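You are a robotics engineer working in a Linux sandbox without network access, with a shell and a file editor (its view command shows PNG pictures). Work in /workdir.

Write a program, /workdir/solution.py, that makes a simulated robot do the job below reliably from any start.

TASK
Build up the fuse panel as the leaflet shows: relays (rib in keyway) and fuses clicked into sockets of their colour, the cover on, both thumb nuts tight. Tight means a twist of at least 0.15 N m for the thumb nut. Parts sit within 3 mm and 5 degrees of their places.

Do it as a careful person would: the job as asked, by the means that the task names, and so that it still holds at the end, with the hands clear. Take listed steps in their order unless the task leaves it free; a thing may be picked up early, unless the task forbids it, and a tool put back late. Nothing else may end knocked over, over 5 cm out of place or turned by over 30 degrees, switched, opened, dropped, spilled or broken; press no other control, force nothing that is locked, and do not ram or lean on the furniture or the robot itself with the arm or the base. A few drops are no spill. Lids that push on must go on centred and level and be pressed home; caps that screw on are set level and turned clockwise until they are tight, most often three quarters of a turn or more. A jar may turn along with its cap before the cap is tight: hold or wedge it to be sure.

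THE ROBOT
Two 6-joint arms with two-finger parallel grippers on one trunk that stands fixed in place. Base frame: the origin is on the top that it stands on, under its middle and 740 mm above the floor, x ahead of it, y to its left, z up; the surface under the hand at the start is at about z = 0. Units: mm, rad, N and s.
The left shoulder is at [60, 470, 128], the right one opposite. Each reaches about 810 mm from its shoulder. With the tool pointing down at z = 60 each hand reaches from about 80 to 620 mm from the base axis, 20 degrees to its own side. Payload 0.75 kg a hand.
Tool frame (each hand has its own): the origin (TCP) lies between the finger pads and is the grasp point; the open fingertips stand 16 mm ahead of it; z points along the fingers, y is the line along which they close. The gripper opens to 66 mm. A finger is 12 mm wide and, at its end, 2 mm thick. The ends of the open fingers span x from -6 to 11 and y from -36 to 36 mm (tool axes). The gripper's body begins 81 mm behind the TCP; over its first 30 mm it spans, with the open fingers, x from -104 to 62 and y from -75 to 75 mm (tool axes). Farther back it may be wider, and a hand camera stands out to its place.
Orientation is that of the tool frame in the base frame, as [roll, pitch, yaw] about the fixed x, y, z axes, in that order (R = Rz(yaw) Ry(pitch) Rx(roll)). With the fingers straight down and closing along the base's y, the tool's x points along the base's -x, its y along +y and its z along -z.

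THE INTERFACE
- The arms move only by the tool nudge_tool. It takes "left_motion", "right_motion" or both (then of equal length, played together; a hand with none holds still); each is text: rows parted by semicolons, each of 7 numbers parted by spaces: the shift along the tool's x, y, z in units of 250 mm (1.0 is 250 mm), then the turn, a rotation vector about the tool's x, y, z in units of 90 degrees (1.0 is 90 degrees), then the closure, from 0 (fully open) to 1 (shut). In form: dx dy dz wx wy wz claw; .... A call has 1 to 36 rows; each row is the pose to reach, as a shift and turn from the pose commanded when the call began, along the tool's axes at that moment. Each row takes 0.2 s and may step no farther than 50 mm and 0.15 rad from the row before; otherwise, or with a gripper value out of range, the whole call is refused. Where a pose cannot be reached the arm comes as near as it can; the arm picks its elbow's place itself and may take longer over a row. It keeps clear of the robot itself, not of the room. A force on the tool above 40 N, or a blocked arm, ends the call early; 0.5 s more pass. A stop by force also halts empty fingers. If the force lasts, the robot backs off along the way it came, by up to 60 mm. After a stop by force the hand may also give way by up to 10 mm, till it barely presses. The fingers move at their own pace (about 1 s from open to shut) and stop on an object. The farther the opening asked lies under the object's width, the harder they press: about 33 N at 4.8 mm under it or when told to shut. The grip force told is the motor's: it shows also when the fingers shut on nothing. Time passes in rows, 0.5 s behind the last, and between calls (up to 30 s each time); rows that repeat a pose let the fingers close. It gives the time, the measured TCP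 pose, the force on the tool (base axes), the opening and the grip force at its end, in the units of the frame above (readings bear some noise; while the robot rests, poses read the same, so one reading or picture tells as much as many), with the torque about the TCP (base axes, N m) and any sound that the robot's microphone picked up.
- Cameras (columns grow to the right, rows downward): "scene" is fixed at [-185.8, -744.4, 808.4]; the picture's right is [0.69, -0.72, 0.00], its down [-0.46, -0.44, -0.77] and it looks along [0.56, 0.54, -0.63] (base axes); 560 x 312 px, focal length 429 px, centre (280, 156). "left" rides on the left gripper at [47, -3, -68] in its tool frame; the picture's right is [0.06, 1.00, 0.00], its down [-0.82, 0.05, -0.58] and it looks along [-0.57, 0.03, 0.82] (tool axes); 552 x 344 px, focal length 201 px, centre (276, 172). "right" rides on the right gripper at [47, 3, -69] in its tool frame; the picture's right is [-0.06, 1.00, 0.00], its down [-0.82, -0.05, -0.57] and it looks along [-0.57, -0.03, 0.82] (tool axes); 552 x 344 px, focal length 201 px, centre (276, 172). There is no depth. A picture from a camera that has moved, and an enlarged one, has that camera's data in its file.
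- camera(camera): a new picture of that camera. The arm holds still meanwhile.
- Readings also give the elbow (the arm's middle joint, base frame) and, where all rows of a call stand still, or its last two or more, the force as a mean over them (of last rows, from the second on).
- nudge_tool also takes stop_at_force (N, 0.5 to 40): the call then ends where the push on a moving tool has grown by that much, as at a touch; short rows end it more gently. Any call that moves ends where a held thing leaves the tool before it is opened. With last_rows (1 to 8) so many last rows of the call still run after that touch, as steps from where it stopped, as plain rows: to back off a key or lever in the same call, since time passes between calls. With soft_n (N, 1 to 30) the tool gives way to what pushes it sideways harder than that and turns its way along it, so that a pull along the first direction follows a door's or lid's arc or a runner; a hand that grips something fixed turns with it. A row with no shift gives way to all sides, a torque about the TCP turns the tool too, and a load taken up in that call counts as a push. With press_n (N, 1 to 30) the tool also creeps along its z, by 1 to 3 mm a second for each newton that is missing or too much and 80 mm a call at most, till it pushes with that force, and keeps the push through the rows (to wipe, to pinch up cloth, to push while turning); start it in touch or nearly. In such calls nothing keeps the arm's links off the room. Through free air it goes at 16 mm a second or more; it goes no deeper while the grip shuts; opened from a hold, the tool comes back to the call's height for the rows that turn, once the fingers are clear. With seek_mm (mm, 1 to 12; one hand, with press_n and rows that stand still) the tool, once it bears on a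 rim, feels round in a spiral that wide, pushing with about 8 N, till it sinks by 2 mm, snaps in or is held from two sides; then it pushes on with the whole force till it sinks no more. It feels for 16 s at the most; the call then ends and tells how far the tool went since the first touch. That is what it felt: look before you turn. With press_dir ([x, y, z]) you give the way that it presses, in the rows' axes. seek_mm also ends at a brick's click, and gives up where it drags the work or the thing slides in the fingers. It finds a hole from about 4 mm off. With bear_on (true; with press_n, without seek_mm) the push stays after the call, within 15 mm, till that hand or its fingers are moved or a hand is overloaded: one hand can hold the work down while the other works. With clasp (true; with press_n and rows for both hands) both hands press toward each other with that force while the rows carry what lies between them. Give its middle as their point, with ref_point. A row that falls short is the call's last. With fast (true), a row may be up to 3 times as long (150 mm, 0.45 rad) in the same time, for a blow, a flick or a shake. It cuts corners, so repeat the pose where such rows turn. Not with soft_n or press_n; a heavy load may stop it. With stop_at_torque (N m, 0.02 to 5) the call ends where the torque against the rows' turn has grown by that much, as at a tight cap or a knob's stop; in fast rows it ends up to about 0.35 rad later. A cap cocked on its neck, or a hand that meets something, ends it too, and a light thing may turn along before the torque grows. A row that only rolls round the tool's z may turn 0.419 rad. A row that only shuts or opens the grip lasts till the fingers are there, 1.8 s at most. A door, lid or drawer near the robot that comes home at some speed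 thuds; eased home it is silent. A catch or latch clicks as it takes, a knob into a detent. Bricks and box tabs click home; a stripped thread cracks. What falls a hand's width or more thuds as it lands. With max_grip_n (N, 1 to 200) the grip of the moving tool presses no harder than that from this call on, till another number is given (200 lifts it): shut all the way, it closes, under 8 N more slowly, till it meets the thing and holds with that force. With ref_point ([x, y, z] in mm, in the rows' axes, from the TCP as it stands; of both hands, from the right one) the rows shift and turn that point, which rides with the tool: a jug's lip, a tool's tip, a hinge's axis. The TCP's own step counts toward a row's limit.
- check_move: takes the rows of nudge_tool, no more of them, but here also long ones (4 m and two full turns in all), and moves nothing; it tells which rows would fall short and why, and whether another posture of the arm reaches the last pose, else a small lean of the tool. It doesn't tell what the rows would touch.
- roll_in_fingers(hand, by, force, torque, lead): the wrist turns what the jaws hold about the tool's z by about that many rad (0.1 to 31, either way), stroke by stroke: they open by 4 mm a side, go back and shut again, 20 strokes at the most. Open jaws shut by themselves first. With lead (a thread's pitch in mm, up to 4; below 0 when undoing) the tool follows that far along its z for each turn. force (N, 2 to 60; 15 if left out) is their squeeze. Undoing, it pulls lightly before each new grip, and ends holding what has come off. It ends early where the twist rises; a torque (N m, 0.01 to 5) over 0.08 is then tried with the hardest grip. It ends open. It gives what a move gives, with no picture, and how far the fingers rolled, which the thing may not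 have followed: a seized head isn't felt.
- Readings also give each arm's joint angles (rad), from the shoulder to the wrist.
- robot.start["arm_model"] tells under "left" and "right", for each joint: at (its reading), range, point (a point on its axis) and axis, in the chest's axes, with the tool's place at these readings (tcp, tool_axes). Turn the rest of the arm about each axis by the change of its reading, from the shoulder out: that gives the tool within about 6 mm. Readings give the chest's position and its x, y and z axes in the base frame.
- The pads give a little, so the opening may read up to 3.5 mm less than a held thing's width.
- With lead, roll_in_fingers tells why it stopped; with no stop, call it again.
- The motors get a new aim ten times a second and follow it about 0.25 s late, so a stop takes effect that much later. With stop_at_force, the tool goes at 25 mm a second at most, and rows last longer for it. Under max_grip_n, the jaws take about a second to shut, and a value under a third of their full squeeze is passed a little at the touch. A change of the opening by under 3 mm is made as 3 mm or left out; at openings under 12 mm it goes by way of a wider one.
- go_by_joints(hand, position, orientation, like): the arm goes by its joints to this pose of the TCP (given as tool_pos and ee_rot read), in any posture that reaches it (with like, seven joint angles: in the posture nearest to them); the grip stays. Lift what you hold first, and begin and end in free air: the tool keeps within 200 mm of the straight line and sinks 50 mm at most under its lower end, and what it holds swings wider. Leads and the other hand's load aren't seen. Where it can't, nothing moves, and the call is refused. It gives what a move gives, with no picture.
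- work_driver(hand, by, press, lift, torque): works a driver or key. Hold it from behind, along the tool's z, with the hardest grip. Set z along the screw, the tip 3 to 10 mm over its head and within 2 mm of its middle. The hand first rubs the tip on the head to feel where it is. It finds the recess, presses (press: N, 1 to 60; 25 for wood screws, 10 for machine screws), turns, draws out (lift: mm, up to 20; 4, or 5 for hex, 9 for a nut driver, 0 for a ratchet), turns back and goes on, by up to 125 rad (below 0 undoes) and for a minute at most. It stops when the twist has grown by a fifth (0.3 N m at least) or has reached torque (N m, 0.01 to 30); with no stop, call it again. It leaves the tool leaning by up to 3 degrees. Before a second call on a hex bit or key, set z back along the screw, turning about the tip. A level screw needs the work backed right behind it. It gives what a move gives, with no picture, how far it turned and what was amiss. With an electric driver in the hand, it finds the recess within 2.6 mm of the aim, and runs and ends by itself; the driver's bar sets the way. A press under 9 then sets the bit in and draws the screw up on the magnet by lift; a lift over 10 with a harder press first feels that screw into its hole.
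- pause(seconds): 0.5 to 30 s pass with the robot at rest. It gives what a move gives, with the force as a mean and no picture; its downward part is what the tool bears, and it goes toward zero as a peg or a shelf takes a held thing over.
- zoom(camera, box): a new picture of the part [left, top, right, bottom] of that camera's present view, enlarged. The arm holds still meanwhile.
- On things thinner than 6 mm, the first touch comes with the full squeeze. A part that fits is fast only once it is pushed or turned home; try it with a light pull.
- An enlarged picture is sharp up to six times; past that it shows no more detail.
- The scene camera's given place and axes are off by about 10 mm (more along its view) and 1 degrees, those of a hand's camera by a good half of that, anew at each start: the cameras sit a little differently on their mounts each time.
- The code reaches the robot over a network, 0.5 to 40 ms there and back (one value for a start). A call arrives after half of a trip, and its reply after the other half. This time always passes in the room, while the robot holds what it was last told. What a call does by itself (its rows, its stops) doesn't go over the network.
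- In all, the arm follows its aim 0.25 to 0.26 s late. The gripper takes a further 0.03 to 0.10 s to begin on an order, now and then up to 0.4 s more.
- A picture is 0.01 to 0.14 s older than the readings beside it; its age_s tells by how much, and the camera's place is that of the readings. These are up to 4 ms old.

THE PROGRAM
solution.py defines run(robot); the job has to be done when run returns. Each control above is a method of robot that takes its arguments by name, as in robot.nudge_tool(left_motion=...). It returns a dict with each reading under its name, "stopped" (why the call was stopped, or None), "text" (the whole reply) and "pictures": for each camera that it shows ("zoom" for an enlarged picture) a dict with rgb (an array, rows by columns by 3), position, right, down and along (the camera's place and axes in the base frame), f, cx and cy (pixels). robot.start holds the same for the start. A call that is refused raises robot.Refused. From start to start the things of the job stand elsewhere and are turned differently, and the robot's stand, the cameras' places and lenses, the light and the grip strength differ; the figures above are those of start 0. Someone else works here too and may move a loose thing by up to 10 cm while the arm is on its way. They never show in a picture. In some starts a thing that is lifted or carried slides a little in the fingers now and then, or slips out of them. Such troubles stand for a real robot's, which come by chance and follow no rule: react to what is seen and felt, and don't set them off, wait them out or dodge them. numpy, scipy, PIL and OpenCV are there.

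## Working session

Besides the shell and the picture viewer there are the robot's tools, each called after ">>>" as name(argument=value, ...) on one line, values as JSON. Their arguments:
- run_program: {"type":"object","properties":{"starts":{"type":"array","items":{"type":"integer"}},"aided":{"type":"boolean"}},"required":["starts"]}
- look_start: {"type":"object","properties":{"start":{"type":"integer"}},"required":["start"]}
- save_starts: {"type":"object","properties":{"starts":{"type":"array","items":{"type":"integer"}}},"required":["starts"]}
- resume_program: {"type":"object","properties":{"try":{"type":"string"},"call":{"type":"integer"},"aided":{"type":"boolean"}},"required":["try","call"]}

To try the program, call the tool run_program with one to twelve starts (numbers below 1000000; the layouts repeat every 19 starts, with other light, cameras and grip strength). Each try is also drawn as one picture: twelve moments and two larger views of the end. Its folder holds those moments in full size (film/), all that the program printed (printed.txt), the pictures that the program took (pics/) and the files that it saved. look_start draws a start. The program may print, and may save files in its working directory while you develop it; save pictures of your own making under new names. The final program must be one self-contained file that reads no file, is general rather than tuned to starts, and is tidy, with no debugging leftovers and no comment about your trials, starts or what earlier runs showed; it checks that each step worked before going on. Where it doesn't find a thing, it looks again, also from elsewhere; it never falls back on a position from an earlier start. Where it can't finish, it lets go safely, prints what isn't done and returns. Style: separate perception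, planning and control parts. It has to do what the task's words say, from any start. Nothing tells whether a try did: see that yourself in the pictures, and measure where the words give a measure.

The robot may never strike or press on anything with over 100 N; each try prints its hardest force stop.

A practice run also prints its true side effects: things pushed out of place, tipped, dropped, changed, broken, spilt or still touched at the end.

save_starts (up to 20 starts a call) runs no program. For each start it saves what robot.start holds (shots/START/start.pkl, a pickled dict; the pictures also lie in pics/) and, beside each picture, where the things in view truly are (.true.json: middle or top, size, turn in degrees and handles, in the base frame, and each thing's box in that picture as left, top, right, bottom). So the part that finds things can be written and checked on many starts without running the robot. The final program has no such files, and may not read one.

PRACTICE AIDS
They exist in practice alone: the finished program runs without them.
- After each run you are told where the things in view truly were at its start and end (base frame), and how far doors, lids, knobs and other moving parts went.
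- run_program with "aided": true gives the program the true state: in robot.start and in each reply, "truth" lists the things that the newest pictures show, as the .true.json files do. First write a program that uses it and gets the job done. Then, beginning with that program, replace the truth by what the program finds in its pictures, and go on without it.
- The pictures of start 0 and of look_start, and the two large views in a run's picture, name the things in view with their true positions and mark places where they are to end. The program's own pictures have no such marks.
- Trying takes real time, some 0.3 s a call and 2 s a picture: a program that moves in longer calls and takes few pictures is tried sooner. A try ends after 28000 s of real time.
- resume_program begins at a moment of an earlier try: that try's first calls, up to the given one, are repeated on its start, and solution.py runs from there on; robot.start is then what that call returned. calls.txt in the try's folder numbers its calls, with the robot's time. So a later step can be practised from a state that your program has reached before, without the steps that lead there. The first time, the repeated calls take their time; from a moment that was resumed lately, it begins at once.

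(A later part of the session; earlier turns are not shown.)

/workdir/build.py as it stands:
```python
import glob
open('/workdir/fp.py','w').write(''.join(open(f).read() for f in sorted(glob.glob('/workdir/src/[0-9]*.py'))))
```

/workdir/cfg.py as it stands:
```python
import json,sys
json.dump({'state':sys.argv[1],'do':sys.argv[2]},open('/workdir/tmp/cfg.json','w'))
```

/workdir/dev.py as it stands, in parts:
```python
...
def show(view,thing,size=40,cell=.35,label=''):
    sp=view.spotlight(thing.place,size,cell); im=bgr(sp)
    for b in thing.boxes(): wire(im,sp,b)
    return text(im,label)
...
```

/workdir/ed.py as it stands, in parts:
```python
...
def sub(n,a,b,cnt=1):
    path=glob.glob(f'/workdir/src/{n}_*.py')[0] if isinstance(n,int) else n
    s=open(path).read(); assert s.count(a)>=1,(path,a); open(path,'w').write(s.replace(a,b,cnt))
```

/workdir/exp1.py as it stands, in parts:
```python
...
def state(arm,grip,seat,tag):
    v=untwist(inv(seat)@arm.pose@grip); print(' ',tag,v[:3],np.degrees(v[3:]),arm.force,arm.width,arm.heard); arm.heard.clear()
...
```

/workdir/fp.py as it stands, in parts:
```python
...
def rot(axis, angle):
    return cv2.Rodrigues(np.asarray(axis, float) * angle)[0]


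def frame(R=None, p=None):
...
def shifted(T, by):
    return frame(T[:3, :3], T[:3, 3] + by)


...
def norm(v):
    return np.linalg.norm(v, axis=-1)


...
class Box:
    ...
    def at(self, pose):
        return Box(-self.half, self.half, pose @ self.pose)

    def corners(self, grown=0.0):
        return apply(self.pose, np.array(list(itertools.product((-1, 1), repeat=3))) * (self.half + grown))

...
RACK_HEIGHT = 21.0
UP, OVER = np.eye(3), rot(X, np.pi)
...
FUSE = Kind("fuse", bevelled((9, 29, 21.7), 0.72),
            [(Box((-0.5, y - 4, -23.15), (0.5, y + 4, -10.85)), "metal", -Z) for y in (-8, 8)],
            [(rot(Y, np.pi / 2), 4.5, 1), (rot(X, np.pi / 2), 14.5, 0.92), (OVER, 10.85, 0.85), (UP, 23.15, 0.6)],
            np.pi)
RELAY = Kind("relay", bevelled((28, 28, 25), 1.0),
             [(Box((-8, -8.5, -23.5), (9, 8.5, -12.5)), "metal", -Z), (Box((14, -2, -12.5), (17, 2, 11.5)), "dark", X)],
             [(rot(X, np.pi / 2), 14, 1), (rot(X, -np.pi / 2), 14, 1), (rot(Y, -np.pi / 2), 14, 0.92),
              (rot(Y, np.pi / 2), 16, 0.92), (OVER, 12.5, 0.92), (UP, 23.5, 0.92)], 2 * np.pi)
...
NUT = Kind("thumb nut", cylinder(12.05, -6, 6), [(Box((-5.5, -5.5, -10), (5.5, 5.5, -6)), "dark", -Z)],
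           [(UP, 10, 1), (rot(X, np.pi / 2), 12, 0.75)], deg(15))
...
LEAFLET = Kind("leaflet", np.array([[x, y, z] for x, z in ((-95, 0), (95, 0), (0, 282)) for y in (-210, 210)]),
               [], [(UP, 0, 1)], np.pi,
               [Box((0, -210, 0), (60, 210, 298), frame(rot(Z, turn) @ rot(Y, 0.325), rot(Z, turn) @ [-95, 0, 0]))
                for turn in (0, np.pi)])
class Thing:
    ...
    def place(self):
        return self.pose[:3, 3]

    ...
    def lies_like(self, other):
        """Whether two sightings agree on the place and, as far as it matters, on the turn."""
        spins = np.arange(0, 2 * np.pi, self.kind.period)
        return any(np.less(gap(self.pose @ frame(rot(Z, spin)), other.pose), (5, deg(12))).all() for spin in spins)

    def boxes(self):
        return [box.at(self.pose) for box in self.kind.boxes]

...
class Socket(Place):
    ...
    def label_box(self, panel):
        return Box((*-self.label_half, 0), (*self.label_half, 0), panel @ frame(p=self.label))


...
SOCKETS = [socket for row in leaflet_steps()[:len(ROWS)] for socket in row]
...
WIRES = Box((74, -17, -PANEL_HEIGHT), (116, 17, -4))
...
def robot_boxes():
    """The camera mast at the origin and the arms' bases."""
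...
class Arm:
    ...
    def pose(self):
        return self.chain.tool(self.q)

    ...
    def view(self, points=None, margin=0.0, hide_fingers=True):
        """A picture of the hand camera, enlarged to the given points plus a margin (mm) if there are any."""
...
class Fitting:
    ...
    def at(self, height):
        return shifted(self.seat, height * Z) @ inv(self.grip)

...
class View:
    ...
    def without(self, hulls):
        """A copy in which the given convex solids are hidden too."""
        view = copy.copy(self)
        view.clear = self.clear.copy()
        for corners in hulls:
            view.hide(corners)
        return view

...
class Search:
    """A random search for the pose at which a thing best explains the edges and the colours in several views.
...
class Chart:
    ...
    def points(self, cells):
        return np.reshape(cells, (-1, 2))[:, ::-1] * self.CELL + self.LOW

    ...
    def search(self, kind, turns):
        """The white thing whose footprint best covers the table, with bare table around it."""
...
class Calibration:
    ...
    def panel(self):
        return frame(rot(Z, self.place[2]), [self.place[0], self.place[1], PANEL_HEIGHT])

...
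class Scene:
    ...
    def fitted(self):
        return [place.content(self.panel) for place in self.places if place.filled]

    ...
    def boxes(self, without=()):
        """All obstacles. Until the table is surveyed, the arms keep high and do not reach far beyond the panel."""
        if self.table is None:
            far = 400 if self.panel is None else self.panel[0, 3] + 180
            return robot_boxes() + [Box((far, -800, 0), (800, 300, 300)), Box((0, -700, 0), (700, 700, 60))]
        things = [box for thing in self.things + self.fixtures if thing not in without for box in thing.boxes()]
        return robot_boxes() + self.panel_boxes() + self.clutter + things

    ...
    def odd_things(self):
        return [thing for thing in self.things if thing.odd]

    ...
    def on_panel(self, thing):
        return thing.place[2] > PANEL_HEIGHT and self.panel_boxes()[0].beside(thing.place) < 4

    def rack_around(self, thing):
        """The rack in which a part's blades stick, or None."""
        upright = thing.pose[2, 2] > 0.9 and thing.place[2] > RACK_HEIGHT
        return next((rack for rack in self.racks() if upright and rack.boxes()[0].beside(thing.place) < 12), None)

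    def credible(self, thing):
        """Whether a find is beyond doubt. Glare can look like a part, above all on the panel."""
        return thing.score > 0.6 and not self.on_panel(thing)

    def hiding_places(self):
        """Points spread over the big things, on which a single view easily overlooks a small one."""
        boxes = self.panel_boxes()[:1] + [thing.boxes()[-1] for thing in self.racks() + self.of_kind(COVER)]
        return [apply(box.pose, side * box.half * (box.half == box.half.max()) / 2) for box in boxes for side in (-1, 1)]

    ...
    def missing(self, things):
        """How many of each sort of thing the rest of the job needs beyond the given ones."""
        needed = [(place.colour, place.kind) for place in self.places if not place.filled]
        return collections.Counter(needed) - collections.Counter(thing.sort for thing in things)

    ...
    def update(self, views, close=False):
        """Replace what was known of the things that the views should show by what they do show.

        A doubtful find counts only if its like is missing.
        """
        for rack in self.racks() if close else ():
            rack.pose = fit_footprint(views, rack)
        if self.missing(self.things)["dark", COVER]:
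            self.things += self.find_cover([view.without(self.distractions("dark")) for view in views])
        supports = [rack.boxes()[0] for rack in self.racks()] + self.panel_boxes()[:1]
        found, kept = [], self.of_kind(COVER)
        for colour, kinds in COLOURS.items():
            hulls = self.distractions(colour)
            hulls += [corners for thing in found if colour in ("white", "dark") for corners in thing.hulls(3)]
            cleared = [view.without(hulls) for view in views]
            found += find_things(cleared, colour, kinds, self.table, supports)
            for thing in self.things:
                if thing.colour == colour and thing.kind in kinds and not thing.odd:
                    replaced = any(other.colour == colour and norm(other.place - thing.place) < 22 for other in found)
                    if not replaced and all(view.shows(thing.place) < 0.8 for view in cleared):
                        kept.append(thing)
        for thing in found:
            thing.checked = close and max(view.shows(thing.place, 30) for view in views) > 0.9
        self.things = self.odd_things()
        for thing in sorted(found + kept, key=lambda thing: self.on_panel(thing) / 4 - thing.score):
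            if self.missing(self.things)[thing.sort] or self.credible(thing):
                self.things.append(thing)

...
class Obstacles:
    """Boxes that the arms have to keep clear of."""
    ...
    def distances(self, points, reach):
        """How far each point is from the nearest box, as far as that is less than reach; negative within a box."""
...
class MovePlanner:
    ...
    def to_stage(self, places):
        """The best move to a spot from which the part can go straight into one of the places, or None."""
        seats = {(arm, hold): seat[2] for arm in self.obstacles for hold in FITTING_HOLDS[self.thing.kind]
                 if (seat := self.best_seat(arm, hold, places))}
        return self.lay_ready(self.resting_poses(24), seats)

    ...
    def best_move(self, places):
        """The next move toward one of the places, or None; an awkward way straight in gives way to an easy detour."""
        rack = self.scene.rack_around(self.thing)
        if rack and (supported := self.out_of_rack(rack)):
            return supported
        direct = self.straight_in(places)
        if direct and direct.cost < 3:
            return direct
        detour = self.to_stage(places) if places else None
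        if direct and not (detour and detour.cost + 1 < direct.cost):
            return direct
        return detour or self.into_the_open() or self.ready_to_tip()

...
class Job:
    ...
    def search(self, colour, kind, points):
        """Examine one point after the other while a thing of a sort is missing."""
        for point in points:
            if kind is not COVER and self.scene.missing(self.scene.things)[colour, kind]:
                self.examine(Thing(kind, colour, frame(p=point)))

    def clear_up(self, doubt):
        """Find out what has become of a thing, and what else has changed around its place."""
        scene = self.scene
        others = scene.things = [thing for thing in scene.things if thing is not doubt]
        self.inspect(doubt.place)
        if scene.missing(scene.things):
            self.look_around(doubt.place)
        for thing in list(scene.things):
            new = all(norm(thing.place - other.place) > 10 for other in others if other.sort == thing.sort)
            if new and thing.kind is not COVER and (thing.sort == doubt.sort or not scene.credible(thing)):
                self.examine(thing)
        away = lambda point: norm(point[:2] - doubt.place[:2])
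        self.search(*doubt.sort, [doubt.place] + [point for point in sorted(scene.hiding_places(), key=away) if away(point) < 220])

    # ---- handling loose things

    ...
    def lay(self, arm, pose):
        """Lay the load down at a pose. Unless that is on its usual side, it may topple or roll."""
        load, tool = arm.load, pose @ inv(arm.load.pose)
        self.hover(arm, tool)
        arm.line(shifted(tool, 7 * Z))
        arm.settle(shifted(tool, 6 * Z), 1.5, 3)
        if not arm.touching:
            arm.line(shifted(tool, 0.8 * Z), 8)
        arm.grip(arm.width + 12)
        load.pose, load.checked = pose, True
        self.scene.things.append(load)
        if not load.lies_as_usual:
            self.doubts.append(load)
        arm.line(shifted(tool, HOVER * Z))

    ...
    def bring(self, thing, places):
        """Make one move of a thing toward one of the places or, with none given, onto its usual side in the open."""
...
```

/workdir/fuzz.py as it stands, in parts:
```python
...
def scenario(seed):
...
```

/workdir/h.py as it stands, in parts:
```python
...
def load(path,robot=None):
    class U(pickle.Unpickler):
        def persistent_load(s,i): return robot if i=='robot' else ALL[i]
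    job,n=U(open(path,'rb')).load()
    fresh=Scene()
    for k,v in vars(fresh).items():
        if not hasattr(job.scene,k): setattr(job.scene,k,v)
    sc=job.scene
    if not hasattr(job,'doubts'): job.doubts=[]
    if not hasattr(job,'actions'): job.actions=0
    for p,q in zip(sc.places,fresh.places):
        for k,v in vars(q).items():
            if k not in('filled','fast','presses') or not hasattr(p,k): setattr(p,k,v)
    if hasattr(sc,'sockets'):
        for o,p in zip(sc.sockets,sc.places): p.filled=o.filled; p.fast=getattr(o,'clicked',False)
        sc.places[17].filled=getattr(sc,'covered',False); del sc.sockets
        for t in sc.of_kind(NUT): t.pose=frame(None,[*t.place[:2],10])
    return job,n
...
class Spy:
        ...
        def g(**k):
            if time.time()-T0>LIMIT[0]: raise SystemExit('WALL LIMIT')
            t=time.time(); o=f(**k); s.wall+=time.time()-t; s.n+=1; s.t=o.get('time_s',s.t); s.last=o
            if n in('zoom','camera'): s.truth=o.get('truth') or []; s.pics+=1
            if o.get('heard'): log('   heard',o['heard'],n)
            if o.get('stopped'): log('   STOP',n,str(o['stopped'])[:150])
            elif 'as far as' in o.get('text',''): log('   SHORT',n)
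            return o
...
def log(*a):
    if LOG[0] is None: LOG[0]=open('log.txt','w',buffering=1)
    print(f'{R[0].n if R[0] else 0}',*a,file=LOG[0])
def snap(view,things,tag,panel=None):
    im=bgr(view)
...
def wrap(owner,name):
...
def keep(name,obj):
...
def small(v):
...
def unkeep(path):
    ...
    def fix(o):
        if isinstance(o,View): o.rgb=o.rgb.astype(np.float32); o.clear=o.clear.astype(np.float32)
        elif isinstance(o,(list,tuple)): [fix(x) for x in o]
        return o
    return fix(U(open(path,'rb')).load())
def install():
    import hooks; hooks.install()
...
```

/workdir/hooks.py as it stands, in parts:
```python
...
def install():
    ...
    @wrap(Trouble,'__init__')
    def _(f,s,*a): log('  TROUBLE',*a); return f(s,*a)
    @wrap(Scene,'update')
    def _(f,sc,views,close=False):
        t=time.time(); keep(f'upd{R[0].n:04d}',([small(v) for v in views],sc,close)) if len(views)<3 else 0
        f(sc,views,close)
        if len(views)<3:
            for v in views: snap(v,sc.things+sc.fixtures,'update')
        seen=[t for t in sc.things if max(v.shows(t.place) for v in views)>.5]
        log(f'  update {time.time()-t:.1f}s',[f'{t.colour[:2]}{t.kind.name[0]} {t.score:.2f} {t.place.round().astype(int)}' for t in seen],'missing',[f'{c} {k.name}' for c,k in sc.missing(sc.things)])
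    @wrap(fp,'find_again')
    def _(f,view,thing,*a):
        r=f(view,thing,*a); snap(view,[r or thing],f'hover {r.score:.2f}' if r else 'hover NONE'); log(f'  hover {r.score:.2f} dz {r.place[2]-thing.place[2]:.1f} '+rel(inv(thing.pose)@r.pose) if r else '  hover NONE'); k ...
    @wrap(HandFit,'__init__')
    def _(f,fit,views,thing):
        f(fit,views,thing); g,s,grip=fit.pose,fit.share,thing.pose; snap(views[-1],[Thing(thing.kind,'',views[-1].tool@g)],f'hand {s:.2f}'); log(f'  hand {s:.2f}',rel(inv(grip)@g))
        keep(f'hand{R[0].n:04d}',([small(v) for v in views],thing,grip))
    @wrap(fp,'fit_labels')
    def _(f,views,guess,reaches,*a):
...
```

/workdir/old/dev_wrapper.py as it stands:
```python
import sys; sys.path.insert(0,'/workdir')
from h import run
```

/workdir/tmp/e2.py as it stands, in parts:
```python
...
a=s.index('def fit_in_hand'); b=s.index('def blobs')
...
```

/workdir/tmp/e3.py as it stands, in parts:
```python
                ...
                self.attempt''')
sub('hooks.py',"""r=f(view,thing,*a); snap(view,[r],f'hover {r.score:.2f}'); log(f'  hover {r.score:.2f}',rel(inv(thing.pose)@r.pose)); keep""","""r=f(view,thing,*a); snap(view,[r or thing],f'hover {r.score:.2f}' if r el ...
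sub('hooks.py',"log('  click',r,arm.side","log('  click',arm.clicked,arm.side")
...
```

```bash
cd /workdir && PYTHONPATH=. python3 - <<'E'
from ed import sub
import re
s=open('src/5_scene.py').read()
i=s.index("        self.things = self.odd_things()\n")
s=s[:i]+'''        self.take_stock(self.odd_things() + found + kept)

    def take_stock(self, finds):
        """A find that is not credible counts only if its like is missing."""
        self.things = []
        for thing in sorted(finds, key=lambda thing: self.on_panel(thing) / 4 - thing.score - thing.odd):
            if self.missing(self.things)[thing.sort] or self.credible(thing):
                self.things.append(thing)

    def examine(self, views, suspect):
        """Put right what is known of a thing, or find its like, in views of its surroundings from all round."""
        kept, colour = [suspect] if suspect in self.things and self.credible(suspect) else [], suspect.colour
        self.things = [thing for thing in self.things if thing is not suspect]
        hulls = [box.corners(4) for box in robot_boxes() + [WIRES.at(self.panel)]]
        hulls += [socket.label_box(self.panel).corners(1) for socket in SOCKETS if socket.colour == colour]
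        hulls += [thing.hulls(1)[0] for thing in self.fitted() + self.things if thing.colour == colour]
        hulls += [thing.hulls(6)[0] for thing in self.fixtures if thing.kind is LEAFLET]
        solids = Obstacles(self.boxes())
        found = Search([view.without(hulls) for view in views], colour, suspect.kind,
                       lambda points: np.minimum(solids.distances(points, 30), points[:, 2])).near(suspect.place)
        if found and not (kept and (found.lies_like(suspect) or self.rack_around(found) and self.rack_around(suspect))):
            found.checked = found.odd = True
            kept = [found] + [thing for thing in kept if norm(thing.place - found.place) > 35]
        self.take_stock(self.things + kept)
'''
open('src/5_scene.py','w').write(s)
sub(5,'''        """Replace what was known of the things that the views should show by what they do show.

        A doubtful find counts only if its like is missing.
        """
''','''        """Replace what was known of the things that the views should show by what they do show."""
''')
sub(5,'return thing.score > 0.6 and not self.on_panel(thing)','return thing.odd or thing.score > 0.6 and not self.on_panel(thing)')
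sub(5,'upright = thing.pose[2, 2] > 0.9 and thing.place[2] > RACK_HEIGHT','upright = thing.kind in (FUSE, RELAY) and thing.pose[2, 2] > 0.9 and thing.place[2] > RACK_HEIGHT')
sub(7,'detour = self.to_stage(places) if places else None','detour = self.to_stage(places)')
sub(8,'load.pose, load.checked = pose, True','load.pose, load.checked, load.score = pose, True, 1.0')
sub(8,'''        away = lambda point: norm(point[:2] - doubt.place[:2])
        self.search(*doubt.sort, [doubt.place] + [point for point in sorted(scene.hiding_places(), key=away) if away(point) < 220])
''','''        away = lambda point: norm(point[:2] - doubt.place[:2])
        nearby = [point for point in scene.hiding_places() if away(point) < 220]
        self.search(*doubt.sort, [doubt.place] + sorted(nearby, key=away))
''')
sub('hooks.py','''    @wrap(fp,'find_again')''','''    @wrap(Scene,'examine')
    def _(f,sc,views,suspect):
        t=time.time(); keep(f'exa{R[0].n:04d}',([small(v) for v in views],sc,suspect)); known=suspect in sc.things; f(sc,views,suspect)
        near=[x for x in sc.things if x.sort==suspect.sort and norm((x.place-suspect.place)[:2])<115]
        snap(views[0],near,'exam')
        log(f'  EXAMINE {time.time()-t:.1f}s {len(views)}v',suspect,'known' if known else '',suspect.place.round(),suspect.pose[2,:3].round(1),f'{suspect.score:.2f}','->',[f"{'same' if x is suspect else 'odd' if x.odd else 'other'} {x.score:.2f} {x.place.round()} {x.pose[2,:3].round(2)}" for x in near])
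    @wrap(fp,'find_again')''')
sub('hooks.py',"def _(f,s,*a): log('  TROUBLE',*a); return f(s,*a)","def _(f,s,*a): log('  TROUBLE',a[0],*[x.place.round() for x in a[1:]]); return f(s,*a)")
sub('h.py','''    if not hasattr(job,'doubts'): job.doubts=[]
''','''    if not hasattr(job,'doubts'): job.doubts=[]
    for t in sc.things+sc.fixtures: t.odd=getattr(t,'odd',False)
''')
sub('h.py','''        elif isinstance(o,(list,tuple)): [fix(x) for x in o]
''','''        elif isinstance(o,(list,tuple)): [fix(x) for x in o]
        elif isinstance(o,Scene):
            for t in o.things+o.fixtures: t.odd=getattr(t,'odd',False)
''')
E
python3 build.py && awk 'length>125{print FILENAME": "FNR": "length}' fp.py
cat > fuzz2.py <<'E'
"""Offline planner fuzz: an odd thing lies anywhere, tilted anyhow; is it got onto its usual side?"""
from fuzz import *
def scen(seed):
    s=scenario(seed)
    if s is None: return None
    job,th,places=s; g=np.random.default_rng(seed+999); sc=job.scene
    base=th.place[2]-th.rest_height
    if th.kind is NUT: R=[OVER,OVER,rot(X,np.pi/2)][g.integers(3)]; th.pose[:3,:3]=rot(Z,g.uniform(0,7))@R
    if g.random()<.5:
        ax=rot(Z,g.uniform(0,7))@X if g.random()<.3 or th.kind is NUT else th.pose[:3,np.argsort(abs(th.pose[2,:3]))[g.integers(2)]]
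        th.pose[:3,:3]=rot(ax,g.uniform(-.55,.55))@th.pose[:3,:3]
    if th.kind is NUT: th.pose=th.pose@frame(rot(Z,np.arctan2(-th.pose[2,0],th.pose[2,1])))
    th.pose[2,3]=base+th.rest_height; th.odd=True
    return job,th,places
def play2(job,th):
    sc=job.scene; hist=[]; state={}
    def take(m): sc.things.remove(m.thing); state['t']=m.thing
    def lay(arm,pose):
        t=state['t']; t.pose=pose; sc.things.append(t); hist.append(('lay' if t.lies_as_usual else 'half') if t is th else 'nb')
        if t is th and not t.lies_as_usual:
            if t.kind is NUT: t.pose=t.pose@frame(rot(Z,np.arctan2(-t.pose[2,0],t.pose[2,1])))
            k=np.argmax(abs(t.pose[2,:3])); u=t.pose[:3,k]*np.sign(t.pose[2,k]); t.pose[:3,:3]=rot(np.cross(u,Z),1.05)@t.pose[:3,:3]; t.pose[2,3]=t.rest_height
    def slide(t,arm,tool,shift): t.pose=shifted(t.pose,shift); hist.append('slide')
    job.take,job.lay,job.slide=take,lay,slide
    for _ in range(7):
        try: job.bring(th,[])
        except Trouble as e: hist.append('TROUBLE '+str(e)); break
        if hist[-1]=='lay': hist.append('IN'); break
    return hist
if __name__=='__main__':
    for seed in eval(sys.argv[1]):
        s=scen(seed)
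        if s is None: continue
        job,th,places=s; d=f'{seed} {th} up={th.pose[2,:3].round(1)} at {th.place.round().astype(int)} rel {(th.place-job.scene.panel[:3,3]).round().astype(int)}'
        t=time.time(); h=play2(job,th); print('ok ' if h[-1:]==['IN'] else 'BAD',d,h,f'{time.time()-t:.0f}s',flush=True)
E
export OMP_NUM_THREADS=1 OPENBLAS_NUM_THREADS=1; (timeout 500 python3 fuzz2.py 'range(0,160,2)' > tmp/f0.txt 2>&1 & timeout 500 python3 fuzz2.py 'range(1,160,2)' > tmp/f1.txt 2>&1; wait); cat tmp/f0.txt tmp/f1.txt | grep -c ^ok; grep -hv "^ok" tmp/f0.txt tmp/f1.txt | head -30; grep -h "nut" tmp/f0.txt tmp/f1.txt | head -30
```

```text
156
BAD 11 white relay up=[ 0.9 -0.   0.5] at [379 -22  19] rel [ 98  78 -15] ['nb', 'slide', 'slide', 'slide', 'slide', 'slide', 'slide'] 43s
ok  18 dark thumb nut up=[0. 1. 0.] at [136 168  12] rel [-142  216  -22] ['half', 'lay', 'IN'] 7s
ok  20 dark thumb nut up=[-0.   0.2 -1. ] at [438  40   9] rel [165  89 -25] ['half', 'half', 'lay', 'IN'] 7s
ok  32 dark thumb nut up=[0. 1. 0.] at [181 119  12] rel [-92 168 -22] ['half', 'lay', 'IN'] 7s
ok  52 dark thumb nut up=[-0.  0. -1.] at [139 353   6] rel [-133  402  -28] ['half', 'lay', 'IN'] 1s
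ok  66 dark thumb nut up=[0. 1. 0.] at [ 221 -213   12] rel [ -56 -164  -22] ['half', 'lay', 'IN'] 7s
ok  72 dark thumb nut up=[-0.   1.   0.3] at [144  50  13] rel [-131   99  -21] ['lay', 'IN'] 1s
ok  80 dark thumb nut up=[ 0.  0. -1.] at [366  64   6] rel [ 94 113 -28] ['half', 'half', 'lay', 'IN'] 7s
ok  86 dark thumb nut up=[ 0.  0. -1.] at [ 102 -143    6] rel [-125  -44  -28] ['half', 'half', 'lay', 'IN'] 8s
ok  124 dark thumb nut up=[ 0.   0.4 -0.9] at [406  91  11] rel [129 140 -23] ['half', 'lay', 'IN'] 1s
ok  136 dark thumb nut up=[0.  1.  0.1] at [232 105  13] rel [-44 155 -21] ['slide', 'lay', 'IN'] 8s
ok  146 dark thumb nut up=[ 0.  0. -1.] at [ 72 -85   6] rel [-206  -36  -28] ['half', 'half', 'lay', 'IN'] 8s
ok  156 dark thumb nut up=[ 0.   0.3 -0.9] at [  55 -269   10] rel [-222 -220  -24] ['half', 'lay', 'IN'] 1s
ok  7 dark thumb nut up=[ 0.   0.2 -1. ] at [ 135 -226    8] rel [-143 -180  -26] ['half', 'half', 'lay', 'IN'] 7s
ok  13 dark thumb nut up=[0.  1.  0.1] at [418 173  12] rel [140 223 -22] ['half', 'lay', 'IN'] 6s
ok  15 dark thumb nut up=[ 0.  0. -1.] at [115 -20   6] rel [-155   33  -28] ['half', 'half', 'half', 'lay', 'IN'] 20s
ok  29 dark thumb nut up=[ 0.  0. -1.] at [ 199 -220    6] rel [ -80 -171  -28] ['half', 'half', 'lay', 'IN'] 7s
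ok  33 dark thumb nut up=[ 0.  0. -1.] at [171 -39   6] rel [-101    7  -28] ['half', 'half', 'half', 'lay', 'IN'] 22s
ok  39 dark thumb nut up=[-0.   0.1 -1. ] at [177  25   8] rel [-101   71  -26] ['half', 'lay', 'IN'] 1s
ok  45 dark thumb nut up=[-0.   0.3 -0.9] at [441 -41   9] rel [162   9 -25] ['half', 'half', 'half', 'lay', 'IN'] 20s
ok  55 dark thumb nut up=[ 0.   0.4 -0.9] at [138 -53  10] rel [-140   -7  -24] ['half', 'half', 'half', 'lay', 'IN'] 19s
ok  71 dark thumb nut up=[-0.   0.1 -1. ] at [ 326 -462    7] rel [  48 -415  -27] ['half', 'half', 'lay', 'IN'] 7s
ok  93 dark thumb nut up=[0.  1.  0.2] at [441 180  13] rel [162 230 -21] ['lay', 'IN'] 0s
ok  99 dark thumb nut up=[ 0.  0. -1.] at [436 108   6] rel [161  53 -28] ['half', 'half', 'lay', 'IN'] 15s
ok  143 dark thumb nut up=[-0.   0.3 -0.9] at [ 253 -225   10] rel [ -17 -172  -24] ['half', 'half', 'lay', 'IN'] 8s
ok  159 dark thumb nut up=[0. 1. 0.] at [ 155 -127   12] rel [-115  -75  -22] ['lay', 'IN'] 1s
```

```bash
cd /workdir && cp old/dev_wrapper.py solution.py && rm -rf runs/048*/pics runs/049*/pics runs/047*/pics && python3 cfg.py '' "import stress; LIMIT[0]=5400; stress.drops({'relay':.3,'fuse':.2,'thumb nut':.4,'cover':0},int(os.getcwd().split('start')[-1])); job.build(); job.finish()"
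```

```text
(no output)
```

>>> run_program(starts=[190,191,192,193])

```text
start 190: the program ran to its end; ended at 7043 s after 5209 calls; force stops 0; side effects: none; picture: runs/050_start190/film.png
truly, at the start (base frame, mm): panel cover middle [345.0, -480.0, 29.0], turned 135.0 degrees; blue relay middle [440.0, 61.0, 14.0], turned -157.0 degrees; white relay middle [333.0, 409.0, 14.0], turned -95.0 degrees; purple relay middle [432.0, 435.0, 14.0], turned 84.0 degrees; white relay middle [546.0, 190.0, 14.0], turned -4.0 degrees; blue relay middle [569.0, 351.0, 14.0], turned 121.0 degrees; green blade fuse middle [462.0, -21.0, 5.0], turned -45.0 degrees; yellow blade fuse middle [421.0, 130.0, 5.0], turned 63.0 degrees; red blade fuse middle [489.0, 251.0, 5.0], turned -48.0 degrees; yellow blade fuse middle [168.0, -71.0, 5.0], turned -118.0 degrees; orange blade fuse middle [402.0, -1.0, 5.0], turned -36.0 degrees; blue blade fuse middle [124.0, 177.0, 5.0], turned 108.0 degrees; orange blade fuse middle [407.0, -103.0, 5.0], turned -48.0 degrees; blue blade fuse middle [268.0, 113.0, 9.0], turned -178.0 degrees; yellow blade fuse middle [162.0, 84.0, 5.0], turned 104.0 degrees; green blade fuse middle [162.0, 301.0, 5.0], turned 10.0 degrees
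truly, at the end (base frame, mm): panel cover middle [345.0, -480.0, 29.0], turned 135.0 degrees; blue relay middle [440.0, 61.0, 14.0], turned -157.0 degrees; white relay middle [333.0, 409.0, 14.0], turned -95.0 degrees; purple relay middle [85.0, 36.0, 18.0], turned 129.0 degrees; white relay middle [546.0, 190.0, 14.0], turned -4.0 degrees; blue relay middle [569.0, 351.0, 14.0], turned 121.0 degrees; green blade fuse middle [462.0, -21.0, 5.0], turned -45.0 degrees; yellow blade fuse middle [421.0, 130.0, 5.0], turned 63.0 degrees; red blade fuse middle [489.0, 251.0, 5.0], turned -48.0 degrees; yellow blade fuse middle [168.0, -71.0, 5.0], turned -118.0 degrees; orange blade fuse middle [402.0, -1.0, 5.0], turned -36.0 degrees; blue blade fuse middle [124.0, 177.0, 5.0], turned 108.0 degrees; orange blade fuse middle [407.0, -103.0, 5.0], turned -48.0 degrees; blue blade fuse middle [268.0, 113.0, 9.0], turned -178.0 degrees; yellow blade fuse middle [162.0, 84.0, 5.0], turned 104.0 degrees; green blade fuse middle [162.0, 301.0, 5.0], turned 10.0 degrees
 the purple relay.
Trouble: the fingers missed the purple relay.
Trouble: the fingers missed the purple relay.
Trouble: the fingers missed the purple relay.
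Trouble: the fingers missed the purple relay.
Trouble: the fingers missed the purple relay.
Trouble: the fingers missed the purple relay.
Trouble: the fingers missed the purple relay.
Trouble: the fingers missed the purple relay.
Trouble: the fingers missed the purple relay.
Trouble: the fingers missed the purple relay.
Trouble: the fingers missed the purple relay.
Trouble: the fingers missed the purple relay.
Trouble: the fingers missed the purple relay.
Trouble: the fingers missed the purple relay.
Trouble: the fingers missed the purple relay.
Trouble: the fingers missed the purple relay.
Trouble: the fingers missed the purple relay.
Trouble: the fingers missed the purple relay.
Trouble: the fingers missed the purple relay.
Trouble: the fingers missed the purple relay.
Trouble: the fingers missed the purple relay.
Trouble: the fingers missed the purple relay.
Trouble: the fingers missed the purple relay.
Trouble: the fingers missed the purple relay.
Trouble: the fingers missed the purple relay.
Trouble: the fingers missed the purple relay.
Trouble: the fingers missed the purple relay.
Trouble: the fingers missed the purple relay.
Trouble: the fingers missed the purple relay.
Trouble: the fingers missed the purple relay.
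Trouble: the fingers missed the purple relay.
Trouble: the fingers missed the purple relay.
Trouble: the fingers missed the purple relay.
Trouble: the fingers missed the purple relay.
Trouble: the fingers missed the purple relay.
Not done: blue relay in row 1, place 1 from the right; white relay in row 1, place 2 from the right; purple relay in row 1, place 3 from the right; white relay in row 1, place 4 from the right; blue relay in row 1, place 5 from the right; blue fuse in row 2, place 1 from the right; orange fuse in row 2, place 2 from the right; yellow fuse in row 2, place 3 from the right; red fuse in row 2, place 4 from the right; yellow fuse in row 2, place 5 from the right; green fuse in row 2, place 6 from the right; green fuse in row 3, place 1 from the right; red fuse in row 3, place 2 from the right; green fuse in row 3, place 3 from the right; yellow fuse in row 3, place 4 from the right; blue fuse in row 3, place 5 from the right; orange fuse in row 3, place 6 from the right; cover; right thumb nut; left thumb nut.
calls 5209 sim 7043 wall 5187 in calls 3948 pics 963

start 191: the program ran to its end; ended at 3354 s after 2520 calls; force stops 0; side effects: none; picture: runs/050_start191/film.png
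truly, at the start (base frame, mm): panel cover middle [386.0, -464.0, 29.0], turned 64.0 degrees; blue relay middle [546.0, 242.0, 14.0], turned 168.0 degrees; white relay middle [167.0, 38.0, 14.0], turned -95.0 degrees; purple relay middle [157.0, 273.0, 14.0], turned 84.0 degrees; white relay middle [428.0, 44.0, 14.0], turned -164.0 degrees; green blade fuse middle [272.0, 401.0, 5.0], turned -25.0 degrees; yellow blade fuse middle [96.0, -115.0, 5.0], turned -100.0 degrees; red blade fuse middle [398.0, 124.0, 5.0], turned -2.0 degrees; yellow blade fuse middle [138.0, -60.0, 5.0], turned -41.0 degrees; orange blade fuse middle [457.0, 135.0, 5.0], turned 31.0 degrees; blue blade fuse middle [405.0, 203.0, 5.0], turned 84.0 degrees; orange blade fuse middle [354.0, 388.0, 5.0], turned 117.0 degrees; blue blade fuse middle [501.0, 385.0, 5.0], turned -123.0 degrees; yellow blade fuse middle [285.0, 231.0, 5.0], turned -89.0 degrees; green blade fuse middle [443.0, -69.0, 5.0], turned 22.0 degrees; red blade fuse middle [108.0, 2.0, 5.0], turned 71.0 degrees
truly, at the end (base frame, mm): panel cover middle [275.0, -100.0, 59.0], turned 90.0 degrees; blue relay middle [314.0, -189.0, 42.0], turned -90.0 degrees; white relay middle [314.0, -145.0, 42.0], turned -90.0 degrees; purple relay middle [314.0, -100.0, 41.0], turned -90.0 degrees; white relay middle [314.0, -56.0, 41.0], turned -90.0 degrees; blue relay middle [314.0, -12.0, 42.0], turned -90.0 degrees; green blade fuse middle [264.0, -7.0, 39.0], turned 90.0 degrees; red blade fuse middle [226.0, -155.0, 39.0], turned 90.0 degrees; orange blade fuse middle [226.0, -7.0, 39.0], turned 90.0 degrees; blue blade fuse middle [226.0, -44.0, 38.0], turned -90.0 degrees; orange blade fuse middle [264.0, -156.0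, 39.0], turned 90.0 degrees; yellow blade fuse middle [226.0, -82.0, 39.0], turned 90.0 degrees; thumb nut middle [275.0, -224.0, 77.0], turned -81.0 degrees; thumb nut middle [275.0, 24.0, 77.0], turned 100.0 degrees; relay carrier middle [330.0, 275.0, 10.0], turned -90.0 degrees
Trouble: the fingers missed the purple relay.
Trouble: the purple relay does not lie as expected.
DROP white relay [363.  69. 115.]
Trouble: the white relay slipped from the fingers.
Trouble: the white relay does not lie as expected.
DROP white relay [ 238. -122.  106.]
Trouble: the white relay slipped from the fingers.
DROP white relay [ 127. -192.  114.]
Trouble: the white relay slipped from the fingers.
DROP blue relay [237. -52. 132.]
Trouble: the blue relay slipped from the fingers.
DROP blue relay [303.  86. 119.]
Trouble: the blue relay slipped from the fingers.
DROP yellow fuse [134. -98.  59.]
Trouble: the yellow fuse slipped from the fingers.
DROP orange fuse [ 124. -108.  111.]
Trouble: the orange fuse slipped from the fingers.
DROP blue fuse [205.  67. 111.]
Trouble: the blue fuse slipped from the fingers.
The fuse panel is built up.
calls 2520 sim 3354 wall 2547 in calls 2192 pics 391

start 192: the program ran to its end; ended at 5888 s after 4331 calls; force stops 0; side effects: none; picture: runs/050_start192/film.png
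truly, at the start (base frame, mm): panel cover middle [337.0, -384.0, 29.0], turned 127.0 degrees; blue relay middle [418.0, 277.0, 14.0], turned 56.0 degrees; white relay middle [371.0, 511.0, 14.0], turned 162.0 degrees; purple relay middle [270.0, 561.0, 14.0], turned 97.0 degrees; white relay middle [538.0, 466.0, 14.0], turned -99.0 degrees; blue relay middle [442.0, 173.0, 14.0], turned -104.0 degrees; green blade fuse middle [432.0, 124.0, 5.0], turned 120.0 degrees; yellow blade fuse middle [459.0, 537.0, 5.0], turned 160.0 degrees; red blade fuse middle [241.0, 245.0, 5.0], turned 75.0 degrees; yellow blade fuse middle [420.0, 59.0, 5.0], turned 17.0 degrees; orange blade fuse middle [51.0, 141.0, 5.0], turned 82.0 degrees; blue blade fuse middle [384.0, 109.0, 5.0], turned -127.0 degrees; orange blade fuse middle [384.0, -92.0, 5.0], turned -92.0 degrees; blue blade fuse middle [496.0, 405.0, 5.0], turned -171.0 degrees; yellow blade fuse middle [442.0, 346.0, 5.0], turned -8.0 degrees; green blade fuse middle [428.0, 227.0, 5.0], turned -96.0 degrees
truly, at the end (base frame, mm): panel cover middle [275.0, 49.0, 59.0], turned 90.0 degrees; blue relay middle [314.0, -39.0, 41.0], turned -90.0 degrees; white relay middle [314.0, 94.0, 41.0], turned -90.0 degrees; purple relay middle [314.0, 50.0, 42.0], turned -90.0 degrees; white relay middle [314.0, 6.0, 41.0], turned -90.0 degrees; blue relay middle [314.0, 139.0, 41.0], turned -90.0 degrees; green blade fuse middle [226.0, -43.0, 39.0], turned 90.0 degrees; yellow blade fuse middle [264.0, 106.0, 39.0], turned 90.0 degrees; yellow blade fuse middle [226.0, 69.0, 39.0], turned 90.0 degrees; orange blade fuse middle [264.0, -5.0, 39.0], turned 90.0 degrees; blue blade fuse middle [226.0, 106.0, 39.0],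 turned 90.0 degrees; orange blade fuse middle [226.0, 143.0, 39.0], turned 90.0 degrees; yellow blade fuse middle [264.0, 32.0, 39.0], turned 90.0 degrees; green blade fuse middle [226.0, 32.0, 39.0], turned -90.0 degrees; red blade fuse middle [264.0, 69.0, 39.0], turned 90.0 degrees; green blade fuse middle [264.0, 143.0, 39.0], turned 90.0 degrees
DROP white relay [242.  45. 116.]
Trouble: the white relay slipped from the fingers.
DROP white relay [ 102. -195.  107.]
Trouble: the white relay slipped from the fingers.
DROP purple relay [  87. -192.   95.]
Trouble: the purple relay slipped from the fingers.
DROP purple relay [ 78. -90.  99.]
Trouble: the purple relay slipped from the fingers.
DROP purple relay [ 167. -141.   65.]
Trouble: the purple relay slipped from the fingers.
DROP yellow fuse [317. 374. 109.]
Trouble: the yellow fuse slipped from the fingers.
DROP blue fuse [130. 111. 119.]
Trouble: the blue fuse slipped from the fingers.
DROP yellow fuse [123. -86.  94.]
Trouble: the yellow fuse slipped from the fingers.
DROP yellow fuse [139.  37.  60.]
Trouble: the yellow fuse slipped from the fingers.
DROP yellow fuse [136.  76.  59.]
Trouble: the yellow fuse slipped from the fingers.
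DROP dark thumb nut [260. -69. 139.]
Trouble: the dark thumb nut slipped from the fingers.
Trouble: the right thumb nut is not on its stud.
DROP dark thumb nut [282. -35. 177.]
Trouble: the dark thumb nut slipped from the fingers.
Trouble: the right thumb nut is not on its stud.
Trouble: the dark thumb nut does not lie as expected.
Not done: right thumb nut.
calls 4331 sim 5888 wall 4712 in calls 3625 pics 1060

start 193: the program ran to its end; ended at 7034 s after 4588 calls; force stops 0; side effects: aux relay on the floor; picture: runs/050_start193/film.png
truly, at the start (base frame, mm): panel cover middle [274.0, -434.0, 29.0], turned 90.0 degrees; blue relay middle [89.0, 333.0, 14.0], turned -43.0 degrees; white relay middle [386.0, 369.0, 14.0], turned 172.0 degrees; purple relay middle [558.0, 230.0, 14.0], turned 166.0 degrees; white relay middle [354.0, 109.0, 14.0], turned 82.0 degrees; blue relay middle [363.0, 415.0, 14.0], turned 137.0 degrees; green blade fuse middle [534.0, 350.0, 5.0], turned -115.0 degrees; yellow blade fuse middle [113.0, 135.0, 5.0], turned 100.0 degrees; red blade fuse middle [413.0, 126.0, 5.0], turned -127.0 degrees; yellow blade fuse middle [454.0, 259.0, 5.0], turned -44.0 degrees; orange blade fuse middle [101.0, -78.0, 5.0], turned 97.0 degrees; blue blade fuse middle [409.0, 40.0, 5.0], turned 54.0 degrees; orange blade fuse middle [219.0, 429.0, 5.0], turned 165.0 degrees; yellow blade fuse middle [420.0, 201.0, 5.0], turned -2.0 degrees; green blade fuse middle [524.0, 294.0, 5.0], turned -173.0 degrees; red blade fuse middle [35.0, 163.0, 5.0], turned 77.0 degrees
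truly, at the end (base frame, mm): panel cover middle [274.0, -434.0, 29.0], turned 90.0 degrees; blue relay middle [314.0, 39.0, 41.0], turned -90.0 degrees; white relay middle [315.0, -94.0, 41.0], turned -90.0 degrees; purple relay middle [315.0, -50.0, 41.0], turned -90.0 degrees; white relay middle [-170.0, 462.0, -726.0], turned -117.0 degrees; blue relay middle [314.0, -139.0, 42.0], turned -90.0 degrees; green blade fuse middle [534.0, 350.0, 5.0], turned -115.0 degrees; yellow blade fuse middle [74.0, 176.0, 5.0], turned 134.0 degrees; red blade fuse middle [432.0, 132.0, 5.0], turned -101.0 degrees; yellow blade fuse middle [454.0, 259.0, 5.0], turned -44.0 degrees; orange blade fuse middle [97.0, -82.0, 5.0], turned 103.0 degrees; blue blade fuse middle [393.0, 38.0, 5.0], turned 66.0 degrees; orange blade fuse middle [219.0, 429.0, 5.0], turned 165.0 degrees; blue blade fuse middle [132.0, 6.0, 5.0], turned -59.0 degrees; yellow blade fuse middle [420.0, 201.0, 5.0], turned -2.0 degrees; green blade fuse middle [524.0, 294.0, 5.0], turned -173.0 degrees
DROP white relay [227. -46. 136.]
Trouble: the white relay slipped from the fingers.
DROP blue relay [193. 257. 118.]
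Trouble: the blue relay slipped from the fingers.
DROP blue relay [210. 195. 112.]
Trouble: the blue relay slipped from the fingers.
Trouble: the white relay does not lie as expected.
DROP white relay [423.  17.  66.]
Trouble: the white relay slipped from the fingers.
Trouble: the white relay does not lie as expected.
DROP purple relay [216.  33.  96.]
Trouble: the purple relay slipped from the fingers.
Trouble: the purple relay slipped from the fingers.
Trouble: the white relay cannot be reached.
Trouble: the white relay does not lie as expected.
Trouble: the white relay does not lie as expected.
Trouble: the white relay does not lie as expected.
Trouble: the white relay does not lie as expected.
Trouble: the white relay does not lie as expected.
Trouble: the white relay does not lie as expected.
Trouble: the white relay does not lie as expected.
EXIT WALL LIMIT
calls 4588 sim 7034 wall 5403 in calls 4097 pics 1250
```

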